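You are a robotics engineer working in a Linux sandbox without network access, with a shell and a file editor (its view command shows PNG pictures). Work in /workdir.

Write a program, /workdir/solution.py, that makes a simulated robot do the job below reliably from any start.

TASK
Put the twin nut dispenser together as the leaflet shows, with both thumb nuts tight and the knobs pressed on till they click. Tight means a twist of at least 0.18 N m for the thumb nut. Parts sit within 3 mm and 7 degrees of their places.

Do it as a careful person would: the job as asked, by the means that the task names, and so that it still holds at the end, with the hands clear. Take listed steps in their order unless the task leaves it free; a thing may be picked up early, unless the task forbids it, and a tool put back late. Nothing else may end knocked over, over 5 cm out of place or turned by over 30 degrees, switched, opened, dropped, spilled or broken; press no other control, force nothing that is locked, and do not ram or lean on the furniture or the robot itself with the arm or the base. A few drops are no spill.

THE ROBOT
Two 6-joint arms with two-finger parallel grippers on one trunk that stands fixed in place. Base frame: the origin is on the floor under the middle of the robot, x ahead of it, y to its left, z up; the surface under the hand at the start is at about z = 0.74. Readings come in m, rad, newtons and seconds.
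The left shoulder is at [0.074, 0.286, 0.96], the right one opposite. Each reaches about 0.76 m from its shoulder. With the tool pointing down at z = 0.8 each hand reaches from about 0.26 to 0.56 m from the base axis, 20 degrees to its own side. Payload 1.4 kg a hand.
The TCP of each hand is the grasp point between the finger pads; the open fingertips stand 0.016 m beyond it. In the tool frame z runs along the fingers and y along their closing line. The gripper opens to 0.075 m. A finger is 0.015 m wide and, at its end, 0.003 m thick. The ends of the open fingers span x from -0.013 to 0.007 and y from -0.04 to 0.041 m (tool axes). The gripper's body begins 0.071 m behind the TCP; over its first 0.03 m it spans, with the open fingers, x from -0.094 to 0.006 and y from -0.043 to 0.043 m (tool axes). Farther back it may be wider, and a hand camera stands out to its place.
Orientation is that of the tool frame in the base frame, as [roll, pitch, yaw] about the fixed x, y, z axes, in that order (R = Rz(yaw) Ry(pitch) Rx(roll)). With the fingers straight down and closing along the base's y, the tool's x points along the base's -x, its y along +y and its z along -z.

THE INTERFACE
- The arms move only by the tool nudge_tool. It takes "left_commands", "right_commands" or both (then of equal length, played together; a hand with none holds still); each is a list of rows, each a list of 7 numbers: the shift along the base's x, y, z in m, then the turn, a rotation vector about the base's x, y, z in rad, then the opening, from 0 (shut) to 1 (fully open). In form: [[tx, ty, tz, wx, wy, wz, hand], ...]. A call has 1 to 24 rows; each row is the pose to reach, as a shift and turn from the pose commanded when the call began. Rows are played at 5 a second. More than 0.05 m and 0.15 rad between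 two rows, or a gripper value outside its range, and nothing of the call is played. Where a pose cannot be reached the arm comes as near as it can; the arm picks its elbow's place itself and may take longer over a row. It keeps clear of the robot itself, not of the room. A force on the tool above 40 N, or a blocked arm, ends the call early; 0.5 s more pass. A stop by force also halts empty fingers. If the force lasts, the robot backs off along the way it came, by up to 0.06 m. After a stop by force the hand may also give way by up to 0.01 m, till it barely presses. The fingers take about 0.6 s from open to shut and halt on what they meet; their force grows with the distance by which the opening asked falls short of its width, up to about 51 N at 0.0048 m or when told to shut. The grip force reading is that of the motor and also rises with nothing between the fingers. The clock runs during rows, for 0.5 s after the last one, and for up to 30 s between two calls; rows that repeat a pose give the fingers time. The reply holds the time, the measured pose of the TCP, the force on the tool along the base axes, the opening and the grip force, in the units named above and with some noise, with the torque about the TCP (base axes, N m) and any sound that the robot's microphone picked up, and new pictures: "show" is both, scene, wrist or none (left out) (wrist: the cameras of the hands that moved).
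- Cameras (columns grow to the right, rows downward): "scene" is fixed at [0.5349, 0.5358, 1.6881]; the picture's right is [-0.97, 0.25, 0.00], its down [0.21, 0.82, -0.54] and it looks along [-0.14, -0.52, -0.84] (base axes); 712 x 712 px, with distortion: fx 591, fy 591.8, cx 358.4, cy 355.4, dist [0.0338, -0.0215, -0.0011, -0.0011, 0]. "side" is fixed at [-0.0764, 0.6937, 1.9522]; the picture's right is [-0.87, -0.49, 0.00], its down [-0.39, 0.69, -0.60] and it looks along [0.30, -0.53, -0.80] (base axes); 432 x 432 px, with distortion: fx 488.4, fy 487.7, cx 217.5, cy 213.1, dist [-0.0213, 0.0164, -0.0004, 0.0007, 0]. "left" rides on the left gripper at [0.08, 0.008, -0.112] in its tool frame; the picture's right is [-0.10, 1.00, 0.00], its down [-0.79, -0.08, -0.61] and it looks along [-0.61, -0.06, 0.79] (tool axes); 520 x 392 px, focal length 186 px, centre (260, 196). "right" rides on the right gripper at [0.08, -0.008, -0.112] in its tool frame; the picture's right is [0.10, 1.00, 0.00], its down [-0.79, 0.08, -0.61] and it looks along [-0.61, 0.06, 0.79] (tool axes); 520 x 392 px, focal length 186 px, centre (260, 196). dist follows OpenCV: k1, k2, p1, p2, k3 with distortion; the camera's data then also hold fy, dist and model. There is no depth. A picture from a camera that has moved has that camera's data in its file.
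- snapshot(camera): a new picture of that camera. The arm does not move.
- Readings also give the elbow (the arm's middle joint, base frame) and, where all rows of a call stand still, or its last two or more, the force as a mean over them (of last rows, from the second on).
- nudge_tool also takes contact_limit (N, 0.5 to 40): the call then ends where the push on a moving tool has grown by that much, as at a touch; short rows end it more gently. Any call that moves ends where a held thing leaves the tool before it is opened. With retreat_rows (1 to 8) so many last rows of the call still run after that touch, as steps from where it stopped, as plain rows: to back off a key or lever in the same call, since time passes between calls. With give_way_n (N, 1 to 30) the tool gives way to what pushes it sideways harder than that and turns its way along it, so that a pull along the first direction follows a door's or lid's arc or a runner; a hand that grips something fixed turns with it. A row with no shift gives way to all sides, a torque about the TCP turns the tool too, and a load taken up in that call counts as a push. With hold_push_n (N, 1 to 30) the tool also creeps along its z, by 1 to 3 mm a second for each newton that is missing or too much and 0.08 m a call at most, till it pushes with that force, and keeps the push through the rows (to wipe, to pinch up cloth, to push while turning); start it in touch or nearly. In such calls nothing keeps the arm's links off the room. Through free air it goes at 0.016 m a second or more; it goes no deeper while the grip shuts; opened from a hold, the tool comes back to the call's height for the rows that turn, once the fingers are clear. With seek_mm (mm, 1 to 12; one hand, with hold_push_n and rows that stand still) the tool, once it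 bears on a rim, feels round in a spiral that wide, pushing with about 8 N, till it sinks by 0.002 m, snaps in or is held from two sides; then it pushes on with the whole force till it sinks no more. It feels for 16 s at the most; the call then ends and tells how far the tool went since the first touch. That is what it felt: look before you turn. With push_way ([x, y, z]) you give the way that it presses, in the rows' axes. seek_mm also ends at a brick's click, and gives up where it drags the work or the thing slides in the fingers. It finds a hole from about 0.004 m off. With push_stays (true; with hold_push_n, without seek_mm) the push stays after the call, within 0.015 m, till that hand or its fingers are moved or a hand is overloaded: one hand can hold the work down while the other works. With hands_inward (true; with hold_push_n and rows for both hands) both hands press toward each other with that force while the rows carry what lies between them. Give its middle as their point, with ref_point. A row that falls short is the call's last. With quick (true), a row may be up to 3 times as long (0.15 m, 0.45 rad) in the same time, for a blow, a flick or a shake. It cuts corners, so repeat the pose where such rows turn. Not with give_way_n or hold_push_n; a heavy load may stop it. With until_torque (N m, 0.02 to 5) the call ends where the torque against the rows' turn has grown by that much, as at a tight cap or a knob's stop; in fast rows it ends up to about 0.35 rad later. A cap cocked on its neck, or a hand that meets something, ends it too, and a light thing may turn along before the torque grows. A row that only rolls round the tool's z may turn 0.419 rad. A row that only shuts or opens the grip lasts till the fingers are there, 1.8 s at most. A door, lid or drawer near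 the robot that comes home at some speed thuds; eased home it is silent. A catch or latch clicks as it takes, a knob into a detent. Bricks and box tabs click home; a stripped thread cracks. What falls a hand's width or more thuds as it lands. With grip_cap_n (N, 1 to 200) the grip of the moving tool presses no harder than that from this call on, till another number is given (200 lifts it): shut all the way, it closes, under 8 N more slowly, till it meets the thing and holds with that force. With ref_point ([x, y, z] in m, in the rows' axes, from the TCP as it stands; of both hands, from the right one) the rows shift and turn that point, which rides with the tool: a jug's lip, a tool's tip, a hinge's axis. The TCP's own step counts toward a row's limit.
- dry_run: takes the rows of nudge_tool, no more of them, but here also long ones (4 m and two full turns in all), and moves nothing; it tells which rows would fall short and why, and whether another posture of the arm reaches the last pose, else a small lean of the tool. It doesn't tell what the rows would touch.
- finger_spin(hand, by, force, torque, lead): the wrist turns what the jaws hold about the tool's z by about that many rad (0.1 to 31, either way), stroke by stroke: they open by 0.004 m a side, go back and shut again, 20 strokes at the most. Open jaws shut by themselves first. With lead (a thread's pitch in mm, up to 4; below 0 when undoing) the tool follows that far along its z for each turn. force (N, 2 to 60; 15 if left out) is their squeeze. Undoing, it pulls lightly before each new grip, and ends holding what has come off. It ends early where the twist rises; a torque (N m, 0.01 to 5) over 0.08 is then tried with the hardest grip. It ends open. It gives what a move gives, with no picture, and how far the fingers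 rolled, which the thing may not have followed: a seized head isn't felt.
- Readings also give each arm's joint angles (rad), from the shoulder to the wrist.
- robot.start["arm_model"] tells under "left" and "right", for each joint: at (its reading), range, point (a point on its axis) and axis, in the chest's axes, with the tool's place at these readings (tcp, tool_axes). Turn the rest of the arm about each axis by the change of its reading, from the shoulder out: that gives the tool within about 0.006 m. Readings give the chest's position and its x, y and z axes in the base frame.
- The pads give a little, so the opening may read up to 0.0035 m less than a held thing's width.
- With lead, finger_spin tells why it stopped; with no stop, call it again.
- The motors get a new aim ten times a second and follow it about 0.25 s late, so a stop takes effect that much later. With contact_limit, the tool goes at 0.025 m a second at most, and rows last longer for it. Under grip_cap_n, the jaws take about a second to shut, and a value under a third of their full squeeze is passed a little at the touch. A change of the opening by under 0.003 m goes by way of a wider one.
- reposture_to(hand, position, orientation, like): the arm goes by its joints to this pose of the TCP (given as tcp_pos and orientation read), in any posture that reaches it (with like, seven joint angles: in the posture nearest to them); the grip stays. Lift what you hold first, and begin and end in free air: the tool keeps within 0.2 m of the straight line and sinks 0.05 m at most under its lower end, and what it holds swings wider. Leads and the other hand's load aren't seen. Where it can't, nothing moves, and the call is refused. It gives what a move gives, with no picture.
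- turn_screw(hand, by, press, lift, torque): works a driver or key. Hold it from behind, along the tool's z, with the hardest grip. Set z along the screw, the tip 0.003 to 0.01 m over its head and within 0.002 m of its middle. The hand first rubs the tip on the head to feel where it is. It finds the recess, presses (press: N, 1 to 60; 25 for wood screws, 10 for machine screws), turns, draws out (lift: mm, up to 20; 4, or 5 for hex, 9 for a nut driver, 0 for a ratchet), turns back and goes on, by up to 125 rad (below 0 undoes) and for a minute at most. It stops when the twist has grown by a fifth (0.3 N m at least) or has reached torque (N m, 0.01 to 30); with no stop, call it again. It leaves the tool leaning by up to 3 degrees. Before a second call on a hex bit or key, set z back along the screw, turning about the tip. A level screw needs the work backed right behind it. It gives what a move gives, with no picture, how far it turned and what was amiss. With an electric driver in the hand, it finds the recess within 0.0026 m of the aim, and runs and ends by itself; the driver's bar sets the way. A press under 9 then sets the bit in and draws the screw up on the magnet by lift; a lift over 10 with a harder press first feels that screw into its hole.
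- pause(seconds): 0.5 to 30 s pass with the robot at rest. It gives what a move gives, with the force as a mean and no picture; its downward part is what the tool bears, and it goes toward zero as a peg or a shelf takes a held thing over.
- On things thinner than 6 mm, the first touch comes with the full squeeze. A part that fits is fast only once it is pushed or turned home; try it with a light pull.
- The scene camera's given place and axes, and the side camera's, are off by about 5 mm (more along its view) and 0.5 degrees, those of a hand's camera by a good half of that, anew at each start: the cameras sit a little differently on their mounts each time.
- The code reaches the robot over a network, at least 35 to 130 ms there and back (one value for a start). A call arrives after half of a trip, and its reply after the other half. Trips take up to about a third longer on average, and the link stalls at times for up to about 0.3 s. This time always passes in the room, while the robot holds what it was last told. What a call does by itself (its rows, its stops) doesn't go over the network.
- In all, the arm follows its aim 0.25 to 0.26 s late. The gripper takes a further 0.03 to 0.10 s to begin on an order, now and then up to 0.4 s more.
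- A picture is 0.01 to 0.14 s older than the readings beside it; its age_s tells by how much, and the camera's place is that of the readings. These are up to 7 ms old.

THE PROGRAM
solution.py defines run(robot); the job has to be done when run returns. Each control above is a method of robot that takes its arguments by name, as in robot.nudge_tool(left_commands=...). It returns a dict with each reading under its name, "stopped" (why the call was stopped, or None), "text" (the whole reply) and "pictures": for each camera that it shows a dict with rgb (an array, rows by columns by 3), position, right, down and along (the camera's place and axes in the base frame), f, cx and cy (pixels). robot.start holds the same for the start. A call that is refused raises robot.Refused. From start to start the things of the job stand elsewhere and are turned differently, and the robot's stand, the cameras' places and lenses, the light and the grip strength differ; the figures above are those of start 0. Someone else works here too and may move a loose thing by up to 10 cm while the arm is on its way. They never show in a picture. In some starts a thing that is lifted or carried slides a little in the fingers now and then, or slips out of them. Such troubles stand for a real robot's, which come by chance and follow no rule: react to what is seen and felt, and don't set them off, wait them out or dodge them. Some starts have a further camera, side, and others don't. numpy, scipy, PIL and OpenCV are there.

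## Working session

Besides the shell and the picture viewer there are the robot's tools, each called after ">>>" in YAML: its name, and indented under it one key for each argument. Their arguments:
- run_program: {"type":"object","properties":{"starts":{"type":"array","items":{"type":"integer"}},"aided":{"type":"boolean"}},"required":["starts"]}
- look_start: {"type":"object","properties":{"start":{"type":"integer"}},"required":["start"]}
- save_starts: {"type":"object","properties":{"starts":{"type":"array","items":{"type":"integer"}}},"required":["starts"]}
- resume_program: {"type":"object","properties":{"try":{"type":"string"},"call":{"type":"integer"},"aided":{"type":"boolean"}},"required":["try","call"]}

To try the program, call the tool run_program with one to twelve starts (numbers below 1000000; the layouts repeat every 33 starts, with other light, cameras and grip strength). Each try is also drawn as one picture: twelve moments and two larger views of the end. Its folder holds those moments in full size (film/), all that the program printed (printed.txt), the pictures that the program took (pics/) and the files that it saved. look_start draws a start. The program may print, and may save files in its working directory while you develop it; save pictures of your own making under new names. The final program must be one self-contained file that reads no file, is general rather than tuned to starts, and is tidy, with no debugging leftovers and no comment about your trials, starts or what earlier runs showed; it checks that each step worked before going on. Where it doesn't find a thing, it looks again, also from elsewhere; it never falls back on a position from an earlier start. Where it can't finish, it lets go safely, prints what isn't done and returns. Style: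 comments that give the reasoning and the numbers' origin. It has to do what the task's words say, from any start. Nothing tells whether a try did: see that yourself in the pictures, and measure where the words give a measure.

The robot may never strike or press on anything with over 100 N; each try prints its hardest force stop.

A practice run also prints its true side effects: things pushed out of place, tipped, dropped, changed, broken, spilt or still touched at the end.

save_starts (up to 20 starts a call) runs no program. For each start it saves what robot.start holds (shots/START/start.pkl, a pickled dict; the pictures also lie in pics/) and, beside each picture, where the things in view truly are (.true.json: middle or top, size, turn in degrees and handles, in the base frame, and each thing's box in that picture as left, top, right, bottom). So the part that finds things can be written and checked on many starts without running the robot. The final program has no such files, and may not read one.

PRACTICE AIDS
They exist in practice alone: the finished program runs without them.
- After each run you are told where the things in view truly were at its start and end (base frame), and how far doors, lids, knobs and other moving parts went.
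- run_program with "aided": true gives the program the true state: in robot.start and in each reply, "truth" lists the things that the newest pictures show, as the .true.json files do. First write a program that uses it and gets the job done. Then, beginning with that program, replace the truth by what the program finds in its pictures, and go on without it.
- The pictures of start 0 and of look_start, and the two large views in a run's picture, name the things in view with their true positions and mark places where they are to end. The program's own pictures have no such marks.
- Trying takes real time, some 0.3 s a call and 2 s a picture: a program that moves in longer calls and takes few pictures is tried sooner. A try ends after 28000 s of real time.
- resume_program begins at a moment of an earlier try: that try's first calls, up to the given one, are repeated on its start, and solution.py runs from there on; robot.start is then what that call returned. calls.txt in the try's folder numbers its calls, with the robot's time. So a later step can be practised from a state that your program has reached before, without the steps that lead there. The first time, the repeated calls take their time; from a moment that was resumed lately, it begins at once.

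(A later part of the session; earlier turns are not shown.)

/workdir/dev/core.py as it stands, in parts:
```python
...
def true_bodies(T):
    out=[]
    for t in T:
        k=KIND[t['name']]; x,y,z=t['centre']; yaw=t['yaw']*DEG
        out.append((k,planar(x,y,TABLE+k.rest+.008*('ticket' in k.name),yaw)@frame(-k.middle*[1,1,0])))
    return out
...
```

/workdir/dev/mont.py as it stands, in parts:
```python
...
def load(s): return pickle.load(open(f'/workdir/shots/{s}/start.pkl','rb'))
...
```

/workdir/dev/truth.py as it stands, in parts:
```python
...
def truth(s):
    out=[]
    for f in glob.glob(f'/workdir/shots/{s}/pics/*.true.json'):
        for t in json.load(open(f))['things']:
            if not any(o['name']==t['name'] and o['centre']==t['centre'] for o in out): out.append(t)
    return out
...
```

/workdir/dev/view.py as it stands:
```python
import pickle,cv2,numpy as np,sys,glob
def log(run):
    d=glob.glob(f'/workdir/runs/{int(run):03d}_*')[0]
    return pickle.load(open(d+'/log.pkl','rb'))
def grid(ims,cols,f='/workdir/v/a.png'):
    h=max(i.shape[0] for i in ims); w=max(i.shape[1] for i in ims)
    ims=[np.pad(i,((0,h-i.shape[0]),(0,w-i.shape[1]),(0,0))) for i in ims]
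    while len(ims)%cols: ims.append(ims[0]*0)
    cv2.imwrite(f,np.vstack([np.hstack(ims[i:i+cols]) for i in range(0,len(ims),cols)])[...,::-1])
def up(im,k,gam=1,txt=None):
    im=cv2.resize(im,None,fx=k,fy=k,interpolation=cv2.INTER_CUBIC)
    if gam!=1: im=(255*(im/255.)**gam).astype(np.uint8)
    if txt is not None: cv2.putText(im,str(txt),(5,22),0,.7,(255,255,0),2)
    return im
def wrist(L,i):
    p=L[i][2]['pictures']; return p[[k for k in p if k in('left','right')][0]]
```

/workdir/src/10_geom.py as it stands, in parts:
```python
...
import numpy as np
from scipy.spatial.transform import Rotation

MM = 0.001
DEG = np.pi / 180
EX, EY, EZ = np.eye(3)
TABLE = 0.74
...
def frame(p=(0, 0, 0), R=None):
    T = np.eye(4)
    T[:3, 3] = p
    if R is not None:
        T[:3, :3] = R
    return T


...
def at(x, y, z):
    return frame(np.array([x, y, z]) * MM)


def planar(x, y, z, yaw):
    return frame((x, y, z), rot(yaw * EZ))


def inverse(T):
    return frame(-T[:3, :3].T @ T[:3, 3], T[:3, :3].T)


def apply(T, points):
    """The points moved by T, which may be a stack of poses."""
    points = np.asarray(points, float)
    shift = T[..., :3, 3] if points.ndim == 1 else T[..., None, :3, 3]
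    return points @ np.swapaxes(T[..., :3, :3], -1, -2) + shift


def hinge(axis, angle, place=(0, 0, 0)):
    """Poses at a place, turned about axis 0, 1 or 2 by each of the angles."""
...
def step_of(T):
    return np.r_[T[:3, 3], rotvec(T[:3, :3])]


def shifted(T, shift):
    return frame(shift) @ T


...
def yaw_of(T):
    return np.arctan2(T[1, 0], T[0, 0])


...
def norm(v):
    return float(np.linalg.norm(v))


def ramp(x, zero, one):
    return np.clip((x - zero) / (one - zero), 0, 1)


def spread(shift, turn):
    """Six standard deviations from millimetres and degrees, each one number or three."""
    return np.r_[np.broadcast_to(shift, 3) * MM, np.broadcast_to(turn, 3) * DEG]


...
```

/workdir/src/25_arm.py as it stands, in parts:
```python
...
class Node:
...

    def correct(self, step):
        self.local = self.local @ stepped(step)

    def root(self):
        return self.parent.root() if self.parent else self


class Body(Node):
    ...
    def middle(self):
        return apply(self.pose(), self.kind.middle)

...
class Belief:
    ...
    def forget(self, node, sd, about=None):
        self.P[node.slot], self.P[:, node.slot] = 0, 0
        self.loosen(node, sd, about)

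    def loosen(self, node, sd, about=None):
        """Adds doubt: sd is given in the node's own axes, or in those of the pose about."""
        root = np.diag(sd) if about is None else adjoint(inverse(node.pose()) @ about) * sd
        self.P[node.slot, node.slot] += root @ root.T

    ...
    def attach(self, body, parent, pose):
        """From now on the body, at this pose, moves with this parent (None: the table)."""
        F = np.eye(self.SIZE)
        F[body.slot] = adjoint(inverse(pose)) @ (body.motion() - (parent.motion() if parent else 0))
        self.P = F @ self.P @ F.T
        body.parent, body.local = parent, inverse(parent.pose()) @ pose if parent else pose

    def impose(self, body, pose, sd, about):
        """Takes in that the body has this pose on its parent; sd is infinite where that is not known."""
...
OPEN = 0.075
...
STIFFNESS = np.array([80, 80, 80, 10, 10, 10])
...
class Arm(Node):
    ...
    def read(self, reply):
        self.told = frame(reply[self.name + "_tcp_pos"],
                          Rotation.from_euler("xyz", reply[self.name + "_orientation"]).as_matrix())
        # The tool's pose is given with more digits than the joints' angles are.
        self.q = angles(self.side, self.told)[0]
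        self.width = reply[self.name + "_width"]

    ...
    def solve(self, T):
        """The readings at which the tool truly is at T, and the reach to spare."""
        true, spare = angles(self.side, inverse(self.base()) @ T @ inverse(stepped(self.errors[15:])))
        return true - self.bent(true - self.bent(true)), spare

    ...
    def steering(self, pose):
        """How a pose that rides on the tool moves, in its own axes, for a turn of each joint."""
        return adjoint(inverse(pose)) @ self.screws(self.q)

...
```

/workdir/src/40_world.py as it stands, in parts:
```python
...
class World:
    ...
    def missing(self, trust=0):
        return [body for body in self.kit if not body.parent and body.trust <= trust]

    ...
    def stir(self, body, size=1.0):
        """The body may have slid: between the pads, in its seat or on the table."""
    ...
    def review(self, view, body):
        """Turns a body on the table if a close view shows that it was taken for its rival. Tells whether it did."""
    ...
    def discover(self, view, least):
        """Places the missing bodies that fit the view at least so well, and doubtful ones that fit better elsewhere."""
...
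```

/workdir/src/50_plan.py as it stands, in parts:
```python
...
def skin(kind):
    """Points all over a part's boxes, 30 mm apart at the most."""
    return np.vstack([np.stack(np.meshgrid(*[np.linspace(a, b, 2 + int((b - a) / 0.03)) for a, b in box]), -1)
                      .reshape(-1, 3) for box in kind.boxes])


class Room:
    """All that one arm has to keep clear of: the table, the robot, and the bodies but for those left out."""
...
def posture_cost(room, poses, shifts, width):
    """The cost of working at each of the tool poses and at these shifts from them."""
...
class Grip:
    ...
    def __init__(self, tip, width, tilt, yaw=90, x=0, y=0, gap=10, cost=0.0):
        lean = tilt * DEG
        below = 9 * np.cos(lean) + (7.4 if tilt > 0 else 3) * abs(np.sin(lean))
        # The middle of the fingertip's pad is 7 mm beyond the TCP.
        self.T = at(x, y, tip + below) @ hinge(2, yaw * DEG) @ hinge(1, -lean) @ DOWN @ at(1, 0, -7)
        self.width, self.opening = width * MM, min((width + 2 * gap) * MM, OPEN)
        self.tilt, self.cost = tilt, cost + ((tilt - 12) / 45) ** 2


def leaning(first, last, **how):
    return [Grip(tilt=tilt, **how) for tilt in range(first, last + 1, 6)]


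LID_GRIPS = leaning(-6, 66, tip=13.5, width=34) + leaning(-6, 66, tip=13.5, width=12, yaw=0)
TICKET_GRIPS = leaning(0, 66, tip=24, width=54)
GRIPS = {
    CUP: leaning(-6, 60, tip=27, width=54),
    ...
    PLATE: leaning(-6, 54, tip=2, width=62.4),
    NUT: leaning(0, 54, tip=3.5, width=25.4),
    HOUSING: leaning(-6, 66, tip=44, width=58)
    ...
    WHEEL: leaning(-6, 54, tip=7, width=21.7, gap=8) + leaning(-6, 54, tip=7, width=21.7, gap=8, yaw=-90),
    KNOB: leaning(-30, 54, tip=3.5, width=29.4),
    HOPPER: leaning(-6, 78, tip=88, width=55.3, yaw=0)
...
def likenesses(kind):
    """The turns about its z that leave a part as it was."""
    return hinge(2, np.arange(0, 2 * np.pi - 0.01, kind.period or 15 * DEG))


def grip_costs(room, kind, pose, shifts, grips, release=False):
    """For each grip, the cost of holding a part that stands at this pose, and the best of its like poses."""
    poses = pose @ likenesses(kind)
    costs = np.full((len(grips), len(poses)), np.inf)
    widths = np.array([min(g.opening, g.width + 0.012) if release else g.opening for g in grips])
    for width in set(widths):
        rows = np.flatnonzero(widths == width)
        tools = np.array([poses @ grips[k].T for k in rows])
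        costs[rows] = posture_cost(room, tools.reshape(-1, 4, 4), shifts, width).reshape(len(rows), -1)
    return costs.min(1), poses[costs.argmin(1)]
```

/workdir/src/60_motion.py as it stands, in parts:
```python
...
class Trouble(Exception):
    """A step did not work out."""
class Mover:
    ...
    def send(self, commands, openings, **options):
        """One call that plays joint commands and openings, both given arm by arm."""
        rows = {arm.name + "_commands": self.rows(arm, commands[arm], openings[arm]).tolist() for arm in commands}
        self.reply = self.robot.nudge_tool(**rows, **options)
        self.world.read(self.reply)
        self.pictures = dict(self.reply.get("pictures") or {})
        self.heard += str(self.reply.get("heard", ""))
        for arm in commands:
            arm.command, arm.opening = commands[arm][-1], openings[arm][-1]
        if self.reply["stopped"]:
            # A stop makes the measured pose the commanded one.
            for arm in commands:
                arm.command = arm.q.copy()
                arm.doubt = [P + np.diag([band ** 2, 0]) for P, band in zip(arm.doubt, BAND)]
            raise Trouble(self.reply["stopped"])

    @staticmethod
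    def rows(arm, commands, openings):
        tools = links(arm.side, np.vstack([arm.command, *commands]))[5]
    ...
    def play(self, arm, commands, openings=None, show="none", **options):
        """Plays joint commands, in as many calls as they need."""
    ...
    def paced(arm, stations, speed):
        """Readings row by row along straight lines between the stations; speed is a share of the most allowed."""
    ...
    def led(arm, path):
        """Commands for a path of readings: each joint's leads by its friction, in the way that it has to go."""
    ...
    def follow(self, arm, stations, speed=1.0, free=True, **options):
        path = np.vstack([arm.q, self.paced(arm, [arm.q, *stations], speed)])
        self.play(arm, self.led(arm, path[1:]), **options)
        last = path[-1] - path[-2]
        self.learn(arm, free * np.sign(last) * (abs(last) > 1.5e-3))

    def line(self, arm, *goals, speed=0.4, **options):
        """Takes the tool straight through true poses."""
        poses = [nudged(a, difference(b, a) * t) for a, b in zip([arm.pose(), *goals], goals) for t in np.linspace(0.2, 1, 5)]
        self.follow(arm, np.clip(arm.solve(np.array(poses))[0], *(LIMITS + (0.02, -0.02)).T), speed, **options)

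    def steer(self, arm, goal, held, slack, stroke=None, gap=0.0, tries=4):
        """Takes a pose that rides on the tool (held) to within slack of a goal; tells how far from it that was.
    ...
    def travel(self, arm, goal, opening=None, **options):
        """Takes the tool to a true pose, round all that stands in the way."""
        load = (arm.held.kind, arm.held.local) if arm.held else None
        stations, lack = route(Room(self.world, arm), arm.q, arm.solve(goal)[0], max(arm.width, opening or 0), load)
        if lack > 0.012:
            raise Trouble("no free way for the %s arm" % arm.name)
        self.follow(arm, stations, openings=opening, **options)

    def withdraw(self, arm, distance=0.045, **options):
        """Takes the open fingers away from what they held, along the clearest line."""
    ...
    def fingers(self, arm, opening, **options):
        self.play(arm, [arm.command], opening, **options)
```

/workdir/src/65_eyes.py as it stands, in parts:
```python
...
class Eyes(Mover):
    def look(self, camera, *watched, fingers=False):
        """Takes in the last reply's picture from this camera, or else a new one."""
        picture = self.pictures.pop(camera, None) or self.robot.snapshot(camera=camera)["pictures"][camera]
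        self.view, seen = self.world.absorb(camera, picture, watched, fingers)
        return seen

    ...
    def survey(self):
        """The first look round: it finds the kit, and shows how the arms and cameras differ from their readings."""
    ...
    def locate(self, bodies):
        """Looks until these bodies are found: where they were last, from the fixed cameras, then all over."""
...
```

```bash
cd /workdir; python - <<'E'
def sub(f,a,b,n=1):
    s=open(f).read(); assert s.count(a)>=1,(f,a); open(f,'w').write(s.replace(a,b) if n==0 else s.replace(a,b,n))
f='src/50_plan.py'
sub(f,'tip=13.5, width=34) + leaning(-6, 66, tip=13.5, width=12, yaw=0)','tip=13.5, width=35.2) + leaning(-6, 66, tip=13.5, width=13, yaw=0)')
sub(f,'tip=3.5, width=29.4','tip=3.5, width=28.5')
sub(f,'tip=3.5, width=25.4','tip=3.5, width=24.6')
sub(f,'TICKET_GRIPS = leaning(0, 66, tip=24, width=54)','''TICKET_GRIPS = (leaning(-30, 66, tip=24, width=54)
                + [g for yaw in (0, 180) for g in leaning(0, 66, tip=28, width=3.4, yaw=yaw, cost=0.5)])''')
s=open(f).read()
s=s[:s.index('def grip_costs(')]+'''def grip_costs(room, kind, pose, shift, release):
    """For each grip, the cost of holding a part at this pose and a shift from it, and the best of its like poses."""
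    poses, grips = pose @ likenesses(kind), GRIPS[kind]
    costs = np.full((len(grips), len(poses)), np.inf)
    widths = np.array([g.ajar if release else g.opening for g in grips])
    for width in set(widths):
        rows = np.flatnonzero(widths == width)
        tools = np.array([poses @ grips[k].T for k in rows])
        costs[rows] = posture_cost(room, tools.reshape(-1, 4, 4), [0 * EZ, shift], width).reshape(len(rows), -1)
    return costs.min(1), poses[costs.argmin(1)]


# ------------------------------------------------------------------ carrying

HOVER = 0.018


class Seat:
    """Where a part belongs on its parent, and how far (mm) it travels there after it could first touch."""

    def __init__(self, kind, parent, local, entry):
        self.kind, self.parent, self.local, self.entry, self.body = kind, parent, local, entry * MM, None

    def pose(self):
        return self.parent.pose() @ self.local

    def offset(self, body):
        return step_of(inverse(self.pose()) @ body.pose())


def free_spots(world, body):
    """Places on the table with room for a body, spread before the two arms."""
    reach = np.linalg.norm(body.kind.mesh.points[:, :2], axis=1).max()
    x0, x1, y0, y1 = world.table
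    grid = np.mgrid[max(x0, 0.19) + reach + 0.015:0.6:0.015, max(y0 + 0.1, -0.6):min(y1 - 0.1, 0.6):0.015].reshape(2, -1).T
    others = np.vstack([apply(b.pose(), skin(b.kind))[:, :2] for b in world.bodies if b is not body])
    free = KDTree(others).query(grid)[0] - reach
    spots = []
    for wish in (0.36, 0), (0.27, 0), (0.36, 0.16), (0.36, -0.16), (0.42, 0.35), (0.42, -0.35), (0.52, 0.2), (0.52, -0.2):
        cost = np.linalg.norm(grid - wish, axis=1) / 0.1 + 1.5 * ramp(free, 0.06, 0.012) + 99 * (free < 0.012)
        if cost.min() < 9 and all(norm(grid[cost.argmin()] - spot) > 0.04 for spot in spots):
            spots.append(grid[cost.argmin()])
    return spots


class Carriage:
    """Plans how a part gets to its seat: by which arm and grip, and where it is put down to be taken anew."""

    def __init__(self, world, body, shunned):
        self.world, self.body = world, body
        self.rooms = [Room(world, arm, [body], other_arm=False) for arm in world.arms.values()]
        self.holds = [(arm, grip) for arm in world.arms.values() for grip in GRIPS[body.kind]]
        self.own = np.array([grip.cost + 0.4 * shunned.count((body, arm, grip)) for arm, grip in self.holds])
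        self.taking, self.here = self.costs(body.pose())

    def costs(self, pose, shift=0.035 * EZ, release=False):
        return [np.concatenate(x) for x in zip(*[grip_costs(room, self.body.kind, pose, shift, release) for room in self.rooms])]

    def placing(self, seat):
        return self.costs(seat.pose(), (seat.entry + HOVER) * seat.pose()[:3, 2], True)

    def direct(self, seat):
        return (self.taking + self.own + self.placing(seat)[0]).min()

    def stations(self):
        """Poses on the table, each with its costs and like poses."""
        kind = self.body.kind
        return [self.costs(planar(x, y, TABLE + kind.rest, yaw)) for x, y in free_spots(self.world, self.body)
                for yaw in np.arange(0, kind.period - 0.01 if kind.period else 0.1, 30 * DEG)]

    def first_leg(self, seat, detour):
        """Arm, grip, the like pose to take the part at and the one to bring it to, and whether that is its seat.
        detour is the cost of putting it down on the way."""
        ahead, there = self.placing(seat)
        final = np.ones(len(ahead), bool)
        if (self.taking + self.own + ahead).min() > detour + 0.5 and self.body.kind not in TICKETS:
            stations = self.stations()
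            for _ in range(3):
                for (costs, poses), onward in [(station, (station[0] + self.own + ahead).min()) for station in stations]:
                    better = costs + detour + onward < ahead
                    ahead[better], there[better], final[better] = (costs + detour + onward)[better], poses[better], False
        total = self.taking + self.own + ahead
        k = total.argmin()
        if np.isinf(total[k]):
            raise Trouble("no grip takes the %s to its place" % self.body.kind.name)
        return (*self.holds[k], self.here[k], there[k], final[k])
'''
s=s.replace('''        self.tilt, self.cost''','''        self.ajar = min(self.opening, self.width + 0.012)
        self.tilt, self.cost''')
s=s.replace('''GRIPS = {''','''TICKETS = RED_TICKET, GREEN_TICKET
GRIPS = {''')
open(f,'w').write(s)
sub('src/10_geom.py','from scipy.spatial.transform','from scipy.spatial import KDTree\nfrom scipy.spatial.transform')
f='src/60_motion.py'
sub(f,'''        self.play(arm, self.led(arm, path[1:]), **options)
''','''        commands = self.led(arm, path[1:])
        # A picture is a little older than the readings, so the arm has to be at rest before it.
        self.play(arm, np.vstack([commands, commands[-1]]) if "show" in options else commands, **options)
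''')
sub(f,'''            raise Trouble(self.reply["stopped"])
''','''            raise Trouble(self.reply["stopped"])
        if any(arm.held and not arm.holds() for arm in commands):
            raise Trouble("the fingers are empty")
''')
sub('src/25_arm.py','''    def correct(self, step):
        self.errors''','''    def holds(self):
        return self.width > 0.4 * self.grip.width

    def correct(self, step):
        self.errors''')
E
cat > src/70_hands.py <<'E'


# ------------------------------------------------------------------ taking and placing parts

# For each part: the squeeze (N), and how near (mm, along its x and y) it is brought to its seat before it is
# let in. That is a little under half of what the seat and its chamfers catch.
HANDLING = {CUP: (15, 1.0, 1.0), PLATE: (38, 0.8, 0.8), NUT: (26, 0.7, 0.7), HOUSING: (25, 1.2, 1.2),
            WHEEL: (18, 1.4, 0.8), KNOB: (38, 0.8, 0.8), HOPPER: (25, 1.1, 1.1), RED_LID: (25, 1.2, 1.2),
            GREEN_LID: (25, 1.2, 1.2), RED_TICKET: (10, 0.7, 0.9), GREEN_TICKET: (10, 0.7, 0.9)}
GAP = 4 * MM


class Hands(Eyes):
    def approach(self, arm, body, grip):
        """Brings the open fingers round a part, having seen from just above it that it is still there."""
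        def above(margin):
            T = body.pose() @ grip.T
            top = apply(body.pose(), body.kind.mesh.points)[:, 2].max()
            return shifted(T, (max(top - apply(T, (0, 0, 0.016))[2], 0) + margin) * EZ)

        self.use(arm)
        expected, lost = body.middle(), self.world.missing()
        self.travel(arm, above(0.025), grip.opening, show="wrist")
        if self.look(arm.name, body).get(body, 1) < 0.4 and not body.parent:
            body.trust = 0
        if self.world.missing() != lost:
            self.world.discover(self.view, 0.55)
            raise Trouble("something has been moved")
        if self.world.review(self.view, body) or norm(body.middle() - expected) > 0.02:
            raise Trouble("the %s lies otherwise than it seemed" % body.kind.name)
        self.line(arm, above(0.008), body.pose() @ grip.T)
        self.steer(arm, body.pose() @ grip.T, np.eye(4), spread((2, 3, 1.8), 3), tries=3)

    def shut(self, arm, body, grip):
        self.fingers(arm, 0, grip_cap_n=HANDLING[body.kind][0])
        if abs(arm.width - grip.width) > min(4 * MM, 0.6 * grip.width):
            self.world.stir(body)
            raise Trouble("the fingers missed the " + body.kind.name)

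    def pick(self, arm, body, grip):
        self.approach(arm, body, grip)
        self.shut(arm, body, grip)
        belief, tool = self.world.belief, arm.pose()
        body.source = body.parent and Seat(body.kind, body.parent, body.local, 10)
        belief.attach(body, arm, body.pose())
        arm.held, arm.grip = body, grip
        # The part squares itself to the pads.
        belief.loosen(body, spread((1, 5, 0.3), (4, 1, 8)), tool)
        belief.impose(body, tool @ inverse(grip.T), spread((np.inf, 0.8, np.inf), (1, np.inf, 1)), tool)
        self.line(arm, shifted(tool, 0.035 * EZ), show="wrist")
        self.watch(arm, 0.2)

    def watch(self, arm, slide, *others):
        """Looks at the held part, which may have slid a little."""
        self.world.stir(arm.held, slide)
        return self.look(arm.name, arm.held, *others).get(arm.held, 1)

    def let_go(self, arm):
        arm.held = None
        self.play(arm, [arm.q + arm.sag] * 2, [0, arm.grip.ajar])

    def put_down(self, arm, pose):
        body = arm.held
        self.travel(arm, shifted(pose, 0.025 * EZ) @ inverse(body.local), show="wrist")
        self.watch(arm, 0.3)
        self.line(arm, shifted(pose, -3 * MM * EZ) @ inverse(body.local), speed=0.25, free=False)
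        place = shifted(pose, (body.pose() - pose)[:3, 3] * (1, 1, 0))
        self.let_go(arm)
        self.world.lay(body, place, 3, 3)
        body.trust = self.world.SURE
        self.withdraw(arm, show="wrist")
        self.look(arm.name, body)

    @staticmethod
    def aim(arm, seat, height):
        """The tool's pose that holds its part this far out of the seat."""
        return seat.pose() @ frame(height * EZ) @ inverse(arm.held.local)

    @staticmethod
    def stroke(arm):
        """The joints' turns that take the held part a metre along its z. Upward, the shoulder does it alone:
        what the other joints have been steered to is then kept."""
        pose = arm.held.pose()
        J = arm.steering(pose)
        return np.eye(6)[1] / J[2, 1] if pose[2, 2] > 0.7 else np.linalg.solve(J, np.eye(6)[2])

    def line_up(self, arm, seat):
        """Brings the held part to just before its seat, by eye."""
        kind, mouth = seat.kind, frame(seat.entry * EZ)
        _, x, y = HANDLING[kind]
        size = kind.radius / MM
        slack = spread((x, y, 1.8), np.array([min(1.5 / size, 0.035)] * 2 + [1.2 * y / size if kind.period else 0.3]) / DEG)
        self.line(arm, self.aim(arm, seat, seat.entry + GAP + 2 * MM), speed=0.3)
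        self.steer(arm, seat.pose() @ mouth, arm.held.local, 2 * slack, self.stroke(arm), GAP, 2)
        for _ in range(3):
            self.watch(arm, 0.12, seat.parent)
            if self.steer(arm, seat.pose() @ mouth, arm.held.local, slack, self.stroke(arm), GAP, 6) < 4 * MM:
                break

    def rub(self, arm, centre, push, side):
        """From the readings centre, pushes the held part in while a growing force circles round it (N)."""
        t = np.arange(20)
        side = side * np.interp(t, (0, 17, 19), (0.4, 1, 0))
        twist = 0.2 * np.sin(1.45 * t) * (t < 18) * (arm.held.kind.period > 0)
        loads = np.c_[side * np.cos(0.9 * t), side * np.sin(0.9 * t), np.full(20, -push), np.zeros((20, 2)), twist]
        lead = -np.sign(self.stroke(arm)) * (abs(self.stroke(arm)) > 0.7) * arm.band
        self.play(arm, centre + arm.sag + lead + loads @ arm.steering(arm.held.pose()) / STIFFNESS)

    def enter(self, arm, seat):
        """Lets the part into the mouth of its seat, and feels for it if the part comes down on the rim."""
        def entered():
            return seat.offset(arm.held)[2] < seat.entry - 3.5 * MM

        stroke = self.stroke(arm)
        mouth = arm.q + stroke * (seat.entry - seat.offset(arm.held)[2])
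        self.follow(arm, [mouth - 6 * MM * stroke], 0.12, free=False)
        if not entered():
            # The hopper under a lid is light and tall.
            self.rub(arm, mouth - MM * stroke, 2, 1.6 if seat.parent.kind is HOPPER else 2.6)
        return entered()

    def sink(self, arm, seat):
        """Takes a part that has entered to the bottom of its seat."""
        for shake in False, True:
            if shake:
                self.rub(arm, arm.q, 3, 1.6)
            self.line(arm, self.aim(arm, seat, -3 * MM), speed=0.25, free=False, show="wrist")
            self.watch(arm, 0.3, seat.parent)
            offset = seat.offset(arm.held)
            if offset[2] < 3.5 * MM:
                break
        # What is this far in and upright will drop the rest of the way.
        return offset[2] < max(3.5 * MM, seat.entry - 0.014) and norm(offset[:2]) < 5 * MM

    def press(self, arm, seat):
        """Presses a knob along its shaft till it clicks. That takes some 4 N; from about 9 N on the stand would tip."""
        self.line(arm, self.aim(arm, seat, 2 * MM), speed=0.15, free=False)
        for force in 2, 3.5, 5, 6.5, 8:
            if "snap" in self.heard:
                break
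            ahead = self.led(arm, [arm.q - 2 * MM * self.stroke(arm)])[0] - force * arm.steering(arm.held.pose())[2] / STIFFNESS
            self.play(arm, [(arm.command + ahead) / 2, ahead, ahead])
        return "snap" in self.heard

    def insert(self, arm, seat):
        body, self.heard = arm.held, ""
        self.travel(arm, self.aim(arm, seat, seat.entry + HOVER), show="wrist")
        self.watch(arm, 0.25, seat.parent)
        for _ in range(4):
            if not self.world.stand.trust:
                raise Trouble("the stand has been moved")
            self.line_up(arm, seat)
            if self.enter(arm, seat) and (self.press if seat.kind is KNOB else self.sink)(arm, seat):
                break
            out = seat.entry + 0.012 - seat.offset(body)[2]
            self.line(arm, shifted(arm.pose(), out * seat.pose()[:3, 2]), speed=0.3, show="wrist")
            self.world.stir(seat.parent, 0.2)
            self.watch(arm, 0.6, seat.parent)
        else:
            raise Trouble("the %s does not go in" % seat.kind.name)
        self.let_go(arm)
        body.parent, body.local = seat.parent, seat.local
        self.world.belief.forget(body, spread(1.5, (2, 8, 2) if seat.kind is WHEEL else 2))
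        self.withdraw(arm, show="both")

    def sweep(self, nut):
        """The arm, grip and stretch of yaws that turn a nut the farthest in one stroke, clockwise from above."""
        best, yaws = (0.5,), -np.arange(48) * 15 * DEG
        for arm in self.world.arms.values():
            room = Room(self.world, arm, [nut], other_arm=False)
            for grip in GRIPS[NUT]:
                poses = nut.pose() @ hinge(2, yaws) @ grip.T
                costs = np.tile(posture_cost(room, poses[:24], [0 * EZ, 0.035 * EZ], grip.opening), 2)
                onward = (costs[1:] < 2.5) & (abs(np.diff(arm.solve(poses)[0], axis=0)).max(1) < 0.5)
                for first in np.flatnonzero(costs[:24] < 2.5):
                    steps = np.argmin(np.r_[onward[first:first + 14], False])
                    worth = steps - grip.tilt / 12 - costs[first:first + steps + 1].mean()
                    if steps > 1 and worth + 9 > best[0]:
                        best = worth + 9, arm, grip, yaws[first], steps * 15 * DEG
        if len(best) == 1:
            raise Trouble("no room to turn the thumb nut")
        return best[1:]

    def tighten(self, nut, seat):
        """Screws a nut down its 6 turns of 1 mm. At the end the pads slip on it, at about 0.4 N m: that is twice
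        the twist asked for, and too little to turn the stand."""
        arm, grip, first, span = self.sweep(nut)
        top = nut.local[2, 3]
        self.world.belief.attach(nut, nut.parent, nut.pose() @ hinge(2, first))
        self.approach(arm, nut, grip)
        turns, needed, slips = 0, (top - seat.local[2, 3]) / MM, 0
        while slips < 2 and turns < needed + 4:
            self.shut(arm, nut, grip)
            arc = arm.solve(nut.pose() @ hinge(2, np.linspace(0, -span, 15)) @ grip.T)[0]
            path = self.paced(arm, arc, 2.2)
            self.play(arm, self.led(arm, [*path, path[-1]]), quick=True)
            turns += span / (2 * np.pi)
            slips = slips + 1 if self.reply[arm.name + "_moment"][2] > 0.24 and turns > needed - 2 else 0
            nut.local = shifted(nut.local, (max(top - turns * MM, seat.local[2, 3]) - nut.local[2, 3]) * EZ)
            arc = arm.solve(nut.pose() @ hinge(2, np.linspace(-span, 0, 15)) @ grip.T)[0]
            path = self.paced(arm, arc, 3.2)
            back = self.led(arm, [*path, path[-1]]) if slips < 2 else []
            self.play(arm, [arm.command, *back], grip.opening, quick=True)
            if slips < 2:
                self.steer(arm, nut.pose() @ grip.T, np.eye(4), spread((3, 3, 2.5), 4), tries=2)
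        self.world.stir(self.world.stand, 0.15)
        self.world.belief.loosen(nut, spread((0, 0, 2), 0))
        self.withdraw(arm, show="both")
        self.look(arm.name, self.world.stand)
        return slips == 2
E
cat > src/80_job.py <<'E'


# ------------------------------------------------------------------ the job

class Job(Hands):
    def __init__(self, robot):
        super().__init__(robot, World(robot.start))
        self.seats, self.shunned, self.detours = [], [], []

    def steps(self):
        """The seats, step by step as the leaflet has them. Left is at -x."""
        stand = self.world.stand

        def pair(kinds, x, y, z, entry):
            return [Seat(kind, stand, at(s * x, y, z), entry) for s, kind in zip((-1, 1), kinds)]

        yield pair([CUP] * 2, STATION, 0, DECK, 7)
        yield [Seat(PLATE, stand, at(0, 0, POST_TOP), STUD_TOP - POST_TOP)]
        # A nut slides on as far as the thread's beginning.
        yield pair([NUT] * 2, STUD, 0, STUD_TOP - 6, 6)
        yield pair([HOUSING] * 2, STATION, 0, PLATE_TOP - 23, 23)
        wheels = pair([WHEEL] * 2, STATION, 0, 124.6, 31)
        yield wheels
        yield [Seat(KNOB, seat.body, at(0, -32, 0) @ hinge(0, np.pi / 2), 12.7) for seat in wheels]
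        hoppers = pair([HOPPER] * 2, STATION, 0, 130, 8)
        yield hoppers
        yield [Seat(kind, seat.body, at(0, 0, 100), 8) for kind, seat in zip((RED_LID, GREEN_LID), hoppers)]
        yield pair(TICKETS, STATION, -57, DECK, 10)

    def loose(self, kind):
        return [body for body in self.world.of(kind) if all(seat.body is not body for seat in self.seats)]

    def match(self, seats):
        """The plan for the part to fetch next, and its seat: twins go where the two of them get most easily."""
        plans = {body: Carriage(self.world, body, self.shunned) for seat in seats for body in self.loose(seat.kind)}
        costs = {(body, seat): min(plans[body].direct(seat), 6 + 9 * np.isinf(plans[body].taking).all())
                 for seat in seats for body in self.loose(seat.kind)}

        def total(pair):
            return 1.01 * costs[pair] + sum(cost for (b, s), cost in costs.items() if b is not pair[0] and s is not pair[1])

        body, seat = min(costs, key=total)
        return plans[body], seat

    def advance(self, seats):
        """Carries one part one leg of its way."""
        world = self.world
        self.locate([body for body in world.kit if body.kind is not LEAFLET and (body.root() is not world.rack or body.kind in TICKETS)])
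        plan, seat = self.match(seats)
        body = plan.body
        arm, grip, here, there, final = plan.first_leg(seat, 3 + 2 * self.detours.count(body))
        world.belief.attach(body, body.parent, here)
        if final:
            seat.local = inverse(seat.parent.pose()) @ there
        self.shunned.append((body, arm, grip))
        self.pick(arm, body, grip)
        if not final:
            self.detours.append(body)
            self.put_down(arm, there)
            return
        self.insert(arm, seat)
        self.confirm(arm, body, seat)
        seat.body = body

    def confirm(self, arm, body, seat):
        """Sees that a part which has just been let go sits in its seat."""
        quality = self.look(arm.name, body).get(body, 1)
        afar = self.look("scene").get(body, 0)
        offset = seat.offset(body)
        tilt = norm(offset[[3, 5]] if seat.kind is WHEEL else offset[3:5])
        if quality < 0.3 and afar < 0.3:
            self.mislay(body)
            raise Trouble("the %s is not in its seat" % seat.kind.name)
        if quality > 0.6 and seat.kind is not KNOB and (offset[2] > 3.5 * MM or norm(offset[:2]) > 4.5 * MM or tilt > 7 * DEG):
            raise Trouble("the %s sits askew" % seat.kind.name)
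        self.world.belief.impose(body, seat.pose(), spread((1.2, 1.2, 0.4), (1, 8, 1.5) if seat.kind is WHEEL else (1, 1, 2)), seat.pose())

    def mislay(self, body):
        x, y, _ = body.middle()
        self.world.lay(body, planar(x, y, TABLE + body.kind.rest, 0), 30, 0)
        body.trust = 0

    def recover(self):
        """After a mishap: empties the hands and takes them clear."""
        for arm in self.world.arms.values():
            body = arm.held
            if body and not arm.holds():
                arm.held = None
                self.mislay(body)
                self.fingers(arm, arm.grip.opening)
            elif body and body.kind in TICKETS:
                self.insert(arm, body.source)
            elif body:
                plan, k = Carriage(self.world, body, []), GRIPS[body.kind].index(arm.grip)
                k = plan.holds.index((arm, arm.grip))
                costs, poses = min(plan.stations(), key=lambda station: station[0][k] + 0.02 * norm((station[1][k] - body.pose())[:3, 3]))
                self.put_down(arm, poses[k])
            elif arm.opening == 0:
                self.fingers(arm, min(arm.width + 0.016, OPEN))
                self.withdraw(arm)

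    def persist(self, action, *arguments):
        """Does something, clearing up and trying anew after each mishap."""
        for _ in range(6):
            try:
                self.recover()
                return action(*arguments)
            except Trouble as trouble:
                last = trouble
        raise last

    def screw(self, seat):
        nut = seat.body
        bottom = Seat(NUT, seat.parent, shifted(seat.local, -6 * MM * EZ), 0)
        if not self.tighten(nut, bottom) or bottom.offset(nut)[2] > 2.5 * MM:
            raise Trouble("the thumb nut is not tight")
        seat.local = bottom.local
        self.world.belief.impose(nut, bottom.pose(), spread(0.3, (0.5, 0.5, np.inf)), bottom.pose())

    def assemble(self):
        self.survey()
        for seats in self.steps():
            self.seats += seats
            for _ in range(12):
                empty = [seat for seat in seats if not seat.body]
                if not empty:
                    break
                self.persist(self.advance, empty)
                for seat in empty:
                    if seat.body and seat.kind is NUT:
                        self.persist(self.screw, seat)
            else:
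                raise Trouble("the %s does not get to its place" % empty[0].kind.name)

    def finish(self):
        self.persist(self.park, *self.world.arms.values())


def run(robot):
    cv2.setNumThreads(1)
    job = Job(robot)
    try:
        job.assemble()
        print("The dispenser is put together.")
    except Trouble as trouble:
        print("Not finished: %s. In place so far: %s." % (trouble, ", ".join(s.kind.name for s in job.seats if s.body) or "nothing"))
    job.finish()
E
cat > dev/t_plan.py <<'E'
from core import *
LAY=pickle.load(open('/workdir/dev/layouts.pkl','rb'))
class Fake:
    def __init__(s,st): s.start=load(st)
def setup(st):
    j=Job(Fake(st)); w=j.world; used=[]
    L=list(LAY[st]); TB=true_bodies(truth(st))
    for name,T in L:
        b=next((b for b in w.kit if b.kind.name==name and b not in used),None)
        if b is None: continue
        used.append(b)
        if b.kind in TICKETS:
            if b.kind is RED_TICKET or not w.rack.trust: w.rack.local=T@inverse(b.local); w.rack.trust=1
        else: b.local=T; b.trust=1
    lf=w.of(LEAFLET)[0]; x=lf.pose()[0,3] if lf.trust else w.stand.pose()[0,3]+.12
    w.table=np.array([x-.39,x+.25,-1,1])
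    return j
if __name__=='__main__':
  for st in map(int,sys.argv[1:]):
    j=setup(st); w=j.world; line=[]; t0=time.time()
    for seats in j.steps():
        j.seats+=seats
        for k in range(12):
            empty=[s for s in seats if not s.body]
            if not empty: break
            un=[(b,s) for s in empty for b in j.loose(s.kind) if b not in w.bodies]
            if un:
                b,s=un[0]; b.parent,b.local=s.parent,s.local; s.body=b; line.append('?'); continue
            plan,seat=j.match(empty); b=plan.body
            try:
                arm,g,here,there,final=plan.first_leg(seat,3+2*j.detours.count(b))
                c=plan.direct(seat)
                line.append('%s%s%d%s'%(b.kind.name.split()[-1][:3]+':' if not j.detours.count(b) else '',arm.name[0],g.tilt,('(%.1f)'%c if c>2 else '') if final else ' >'))
            except Trouble:
                final=True; there=seat.pose(); line.append('**%s(take %.1f put %.1f r %.2f)**'%(b.kind.name,plan.taking.min(),plan.placing(seat)[0].min(),min(norm((b.middle()-a.foot)[:2]) for a in w.arms.values())))
            if final:
                b.parent,b.local=seat.parent,inverse(seat.parent.pose())@there; seat.body=b
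                if b.kind is NUT:
                    try: a,g,f,sp=j.sweep(b); line.append('[%s%d %d]'%(a.name[0],g.tilt,sp/DEG))
                    except Trouble: line.append('**sweep**')
            else: b.parent,b.local=None,there; j.detours.append(b)
    print(st,'%.0fs'%(time.time()-t0),w.stand.pose()[:2,3].round(2),round(yaw_of(w.stand.pose())/DEG),*line,flush=True)
E
cd dev; (python t_plan.py $(seq 0 16) > /tmp/p1.txt 2>&1 &); python t_plan.py $(seq 17 32) > /tmp/p2.txt 2>&1; sleep 5; cat /tmp/p1.txt /tmp/p2.txt
```

```text
0 3s [ 0.51 -0.05] -90 cup:r18 cup:l30 pla:r24 nut:r24 [r12 210] nut:l24 [l36 150] hou:r24 hou:l36 whe:r24 whe:l36 kno:r-6 kno:l36 hop:r30 hop:l42 lid:r36 lid:l48 tic:r42 tic:r42
1 2s [0.59 0.01] -105 cup:l36 cup:r36 pla:l42 nut:r30 [r48 135] nut:l42 [l54 105] hou:l42 hou:r48 whe:l42 whe:r54 kno:r6 kno:l-6 hop:l54(2.5) hop:r60(2.6) lid:l48 lid:r54(3.4) tic:r42 tic:r60
2 3s [ 0.54 -0.01] -91 cup:r24 cup:l30 pla:r36 nut:r24 [r24 135] nut:l24 [l30 135] hou:l36 hou:r30 whe:r36 whe:l36 kno:l0 kno:r48 hop:l42 hop:r36 lid:l48 lid:r48 tic:r42 tic:r42
3 3s [ 0.5  -0.04] -83 cup:r18 cup:l24 pla:r24 nut:r18 [r12 195] nut:r42(2.5) [l12 195] hou:r24 hou:l30 whe:r24 whe:l36 kno:l0 kno:r-12 hop:l36 hop:r30(2.3) lid:r36 lid:l48 tic:r42 tic:r42
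4 2s [0.56 0.06] -114 cup:l30 cup:r36 pla:l36 nut:r24 [r30 135] nut:l36 [l42 105] hou:l36 hou:r42(2.6) whe:l36 whe:r54(2.4) kno:r24 kno:l30 hop:l42 hop:r60 lid:l48 lid:r48(2.9) tic:r42 **red ticket(take 0.0 put 0.0 r 0.57)**
5 4s [ 0.5 -0. ] -94 cup:l18 cup:r18 pla:l30 nut:r24 [r6 210] **thumb nut(take inf put 0.0 r 0.61)** [l12 180] hou:r24 hou:l24 whe:l30 whe:r30 kno:l-6 kno:r-6 hop:l30 hop:r48 lid:l42 lid:r42 tic:r42 tic:r48
6 4s [0.57 0.15] -90 cup:l30 cup:l42 pla:l30 nut:l24 [l30 150] nut:r48 [l48 105] hou:l30 hou:r18 > l36 whe:l30 whe:r18 > l36 kno:r24 **knob(take inf put 0.0 r 0.62)** hop:l42 hop:r66(2.0) lid:l42 lid:r12 > l48 tic:r48 **red ticket(take 0.0 put 0.0 r 0.62)**
7 4s [ 0.42 -0.34] -90 cup:r12 cup:r18 pla:r6 nut:r12 [r0 210] nut:r0 [r0 210] hou:r12 hou:r-6 whe:r18 whe:r18 kno:l-6 kno:r-24(2.1) hop:r30 hop:r36 lid:l12 > r18 lid:r42 > r18 tic:r42 **green ticket(take 0.0 put 0.0 r 0.49)**
8 2s [ 0.61 -0.04] -82 cup:r36 cup:l48 pla:r42 nut:r36 [r48 105] nut:l36 [l54 119] hou:r42 hou:l60(3.1) whe:r42 whe:l54 kno:l6 kno:r-6 hop:r48 hop:l54 lid:r48 lid:r54(3.1) tic:r42 tic:r48
9 3s [0.48 0.04] -85 cup:l12 cup:r18 pla:l12 nut:r18 [r12 195] nut:l6 [l0 210] hou:r30 hou:l24 whe:l18 whe:r30 kno:r-6 kno:l-6 hop:l36 hop:r36 lid:l30 lid:l48 tic:r42 tic:r42
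10 3s [ 0.5  -0.04] -89 cup:r18 cup:l30 pla:r24 nut:l18 [l18 150] **thumb nut(take inf put 0.0 r 0.58)** [r6 210] hou:l30 hou:r18 whe:r24 whe:l36 kno:r-6 kno:l42 hop:r30 hop:l36 lid:r36 lid:l48(2.3) tic:r42 tic:r42
11 3s [0.51 0.06] -94 cup:l18 cup:r30 pla:l24 nut:l18 [l6 210] nut:l36 [r30 150] hou:l24 hou:r60 whe:l24 whe:r42 kno:r0 kno:l-6 hop:l36 hop:r42 lid:l30 **green lid(take inf put 0.1 r 0.65)** tic:r42 tic:r42
12 3s [0.58 0.05] -81 cup:l30 cup:r42 pla:l42 nut:l24 [l30 135] nut:r42 [r42 90] hou:r48 hou:l54(2.2) whe:l42 whe:r54 kno:l24 **knob(take inf put 0.0 r 0.72)** hop:r54 hop:l66 lid:l48 lid:r54(3.0) tic:r42 tic:r48
13 3s [0.51 0.1 ] -90 cup:r30 cup:l42 pla:l18 nut:l18 [l6 210] **thumb nut(take inf put 0.0 r 0.65)** [r42 135] hou:l18 hou:r42 whe:l18 whe:r48 kno:l-6 kno:r30 hop:l30 hop:r48 lid:l30 lid:r54(2.7) tic:r42 tic:r48
14 3s [ 0.5  -0.09] -90 cup:r12 cup:l30 pla:r18 nut:l24 [l36 135] nut:r48 [r6 210] hou:r18 hou:l42 whe:r18 whe:l42 kno:l-6 kno:l48 hop:r24 hop:l54 lid:r30 lid:l48 tic:r42 tic:r42
15 3s [0.55 0.16] -95 cup:l18 cup:l48 pla:l24 nut:l24 [l18 150] nut:r42 [l42 135] hou:l48 hou:r60(2.2) whe:l24 whe:l48 kno:r6 **knob(take inf put 0.0 r 0.60)** hop:l48 hop:r72(2.2) lid:l36 lid:r12 > l42 tic:r54 **red ticket(take 0.0 put 0.0 r 0.55)**
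16 3s [ 0.5  -0.14] -90 cup:r12 cup:l36 pla:r18 nut:r18 [r6 210] nut:r24 [r42 135] hou:r18 hou:l48 whe:r24 whe:l54 kno:r-18 kno:r-12 hop:r30 hop:l54 lid:r30 lid:l54(3.3) tic:r42 tic:r42
17 3s [0.59 0.03] -106 cup:r36 cup:l48 pla:l42 nut:r30 [r48 135] nut:l36 [l54 119] hou:l42 hou:r54 whe:l42 whe:r54 kno:r12 kno:l48(2.3) hop:l48 hop:r66 lid:l48 lid:r12 > l54(2.1) tic:r42 tic:r60(2.6)
18 3s [0.44 0.01] -68 cup:l12 cup:r12 pla:l-6(2.2) nut:l0 [l0 210] nut:r0 [r6 210] hou:l12 hou:r12 whe:l12 whe:r24 ? kno:l30 hop:l24 hop:r30 lid:l24 lid:r30 tic:r42 tic:r42
19 5s [0.53 0.27] -82 cup:l12 cup:l30 pla:l18 nut:l18 [l6 210] nut:l24 [l24 135] hou:l18 hou:r54 > l24 whe:l18 **paddle wheel(take inf put 0.2 r 0.55)** kno:l-12 **knob(take inf put 0.0 r 0.71)** hop:l24 hop:r30 > l36 lid:l36 **red lid(take inf put 0.1 r 0.73)** tic:l42 tic:l54
20 3s [0.48 0.19] -69 cup:l12 cup:l18 pla:l6 nut:l18 [l0 210] nut:l42 [l36 135] hou:l12 hou:l48 whe:l12 whe:l42 kno:r0 kno:l-6 hop:l48 hop:r54 lid:l24 lid:r54(3.4) tic:r42 tic:r48
21 3s [ 0.52 -0.09] -89 cup:r18 cup:r24 pla:r24 nut:l30 [l30 119] nut:r36 [r6 210] hou:r24 hou:l48 whe:r24 whe:l48 kno:l6 kno:r-6 hop:r42 hop:l48 lid:l54(2.3) lid:r12 > r36 tic:r54 **green ticket(take inf put 0.0 r 0.65)**
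22 2s [ 0.58 -0.06] -94 cup:r30 cup:r36 pla:r42 nut:r24 [r42 135] nut:l36 [l48 105] hou:r36 hou:r48 whe:r36 whe:l48 kno:l12 kno:r30 hop:l60 hop:r78(2.6) lid:r48 lid:l54(2.6) tic:r54 tic:r54
23 3s [ 0.48 -0.05] -87 cup:r12 cup:r18 **bridge plate(take 0.8 put 0.0 r 0.33)** nut:l24 [l12 195] nut:r12 [r6 210] hou:r24 hou:l24 whe:r18 whe:l36 kno:l0 kno:r-6 hop:r30 hop:l48 lid:r30 lid:l48 tic:r42 tic:r42
24 3s [ 0.51 -0.02] -90 cup:r18 cup:l24 pla:r30 nut:l24 [l24 165] nut:r42(3.3) [r12 180] hou:l30 hou:r36 whe:l36 whe:r42 kno:l0 kno:r36 hop:r30 hop:l36 lid:r42 lid:l42 tic:r42 tic:r42
25 3s [ 0.52 -0.01] -99 cup:r24 cup:l24 pla:l36 nut:r18 [r12 180] nut:l24 [l36 135] hou:l30 hou:r24 whe:l36 whe:r24 kno:l-6 kno:r42 hop:r48 hop:l36 lid:r48 lid:l42 tic:r42 tic:r42
26 3s [ 0.5  -0.09] -91 cup:r12 cup:l30 pla:r18 nut:r18 [r6 210] nut:l24 [l42 150] hou:r18 hou:l42 whe:r18 whe:l42 kno:l24 kno:r24 hop:l42 hop:r60 lid:r30 lid:l48 tic:r42 tic:r42
27 2s [0.52 0.05] -87 cup:l18 cup:r30 pla:l30 nut:r24 [r30 135] nut:l30 [l12 210] hou:l24 hou:r36 whe:l30 whe:r36 ? kno:l-6 hop:r42 hop:l54 lid:l42 lid:r48 tic:r42 tic:r42
28 3s [0.49 0.11] -88 cup:l12 cup:r30 pla:l18 nut:l18 [l0 210] nut:l30 [r42 135] hou:l12 hou:r42 whe:l18 whe:r42 kno:l-6 kno:r30 hop:l30 hop:r60 lid:l48 lid:r48 tic:r42 tic:r48
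29 3s [0.46 0.33] -93 cup:l12 cup:l42 pla:l18 nut:l18 [l0 210] nut:l18 [l0 210] hou:l6 hou:l24 whe:l12 whe:l12 kno:l-18 kno:l-30 hop:l66(2.1) hop:l54 > l18 lid:l30 lid:l18 tic:l42 tic:l42
30 2s [ 0.6  -0.02] -100 cup:r36 cup:l42 pla:l48 nut:l42 [l54 105] **thumb nut(take inf put 0.0 r 0.75)** [r36 119] hou:r42 hou:l54 whe:r48 whe:l48 kno:l0 kno:r24 hop:r48 hop:l54 lid:r48(2.2) lid:l54(3.1) tic:r42 tic:r48
31 3s [ 0.51 -0.01] -97 cup:r18 cup:l24 pla:l18 > l30 nut:r18 [r6 210] nut:l24 [l24 150] hou:l30 hou:r30 whe:r30 whe:l30 kno:r0 kno:l-6 hop:r30 hop:l36 lid:l42 lid:r48 tic:r42 tic:r48
32 3s [0.53 0.05] -102 cup:l24 cup:l24 pla:l30 nut:l36 [l36 150] nut:r48 [r30 150] hou:l30 **housing(take inf put 0.0 r 0.68)** whe:l30 whe:r42 kno:r6 kno:l-12 hop:r54 hop:l36 lid:l42 lid:r48 tic:r42 tic:r54
```

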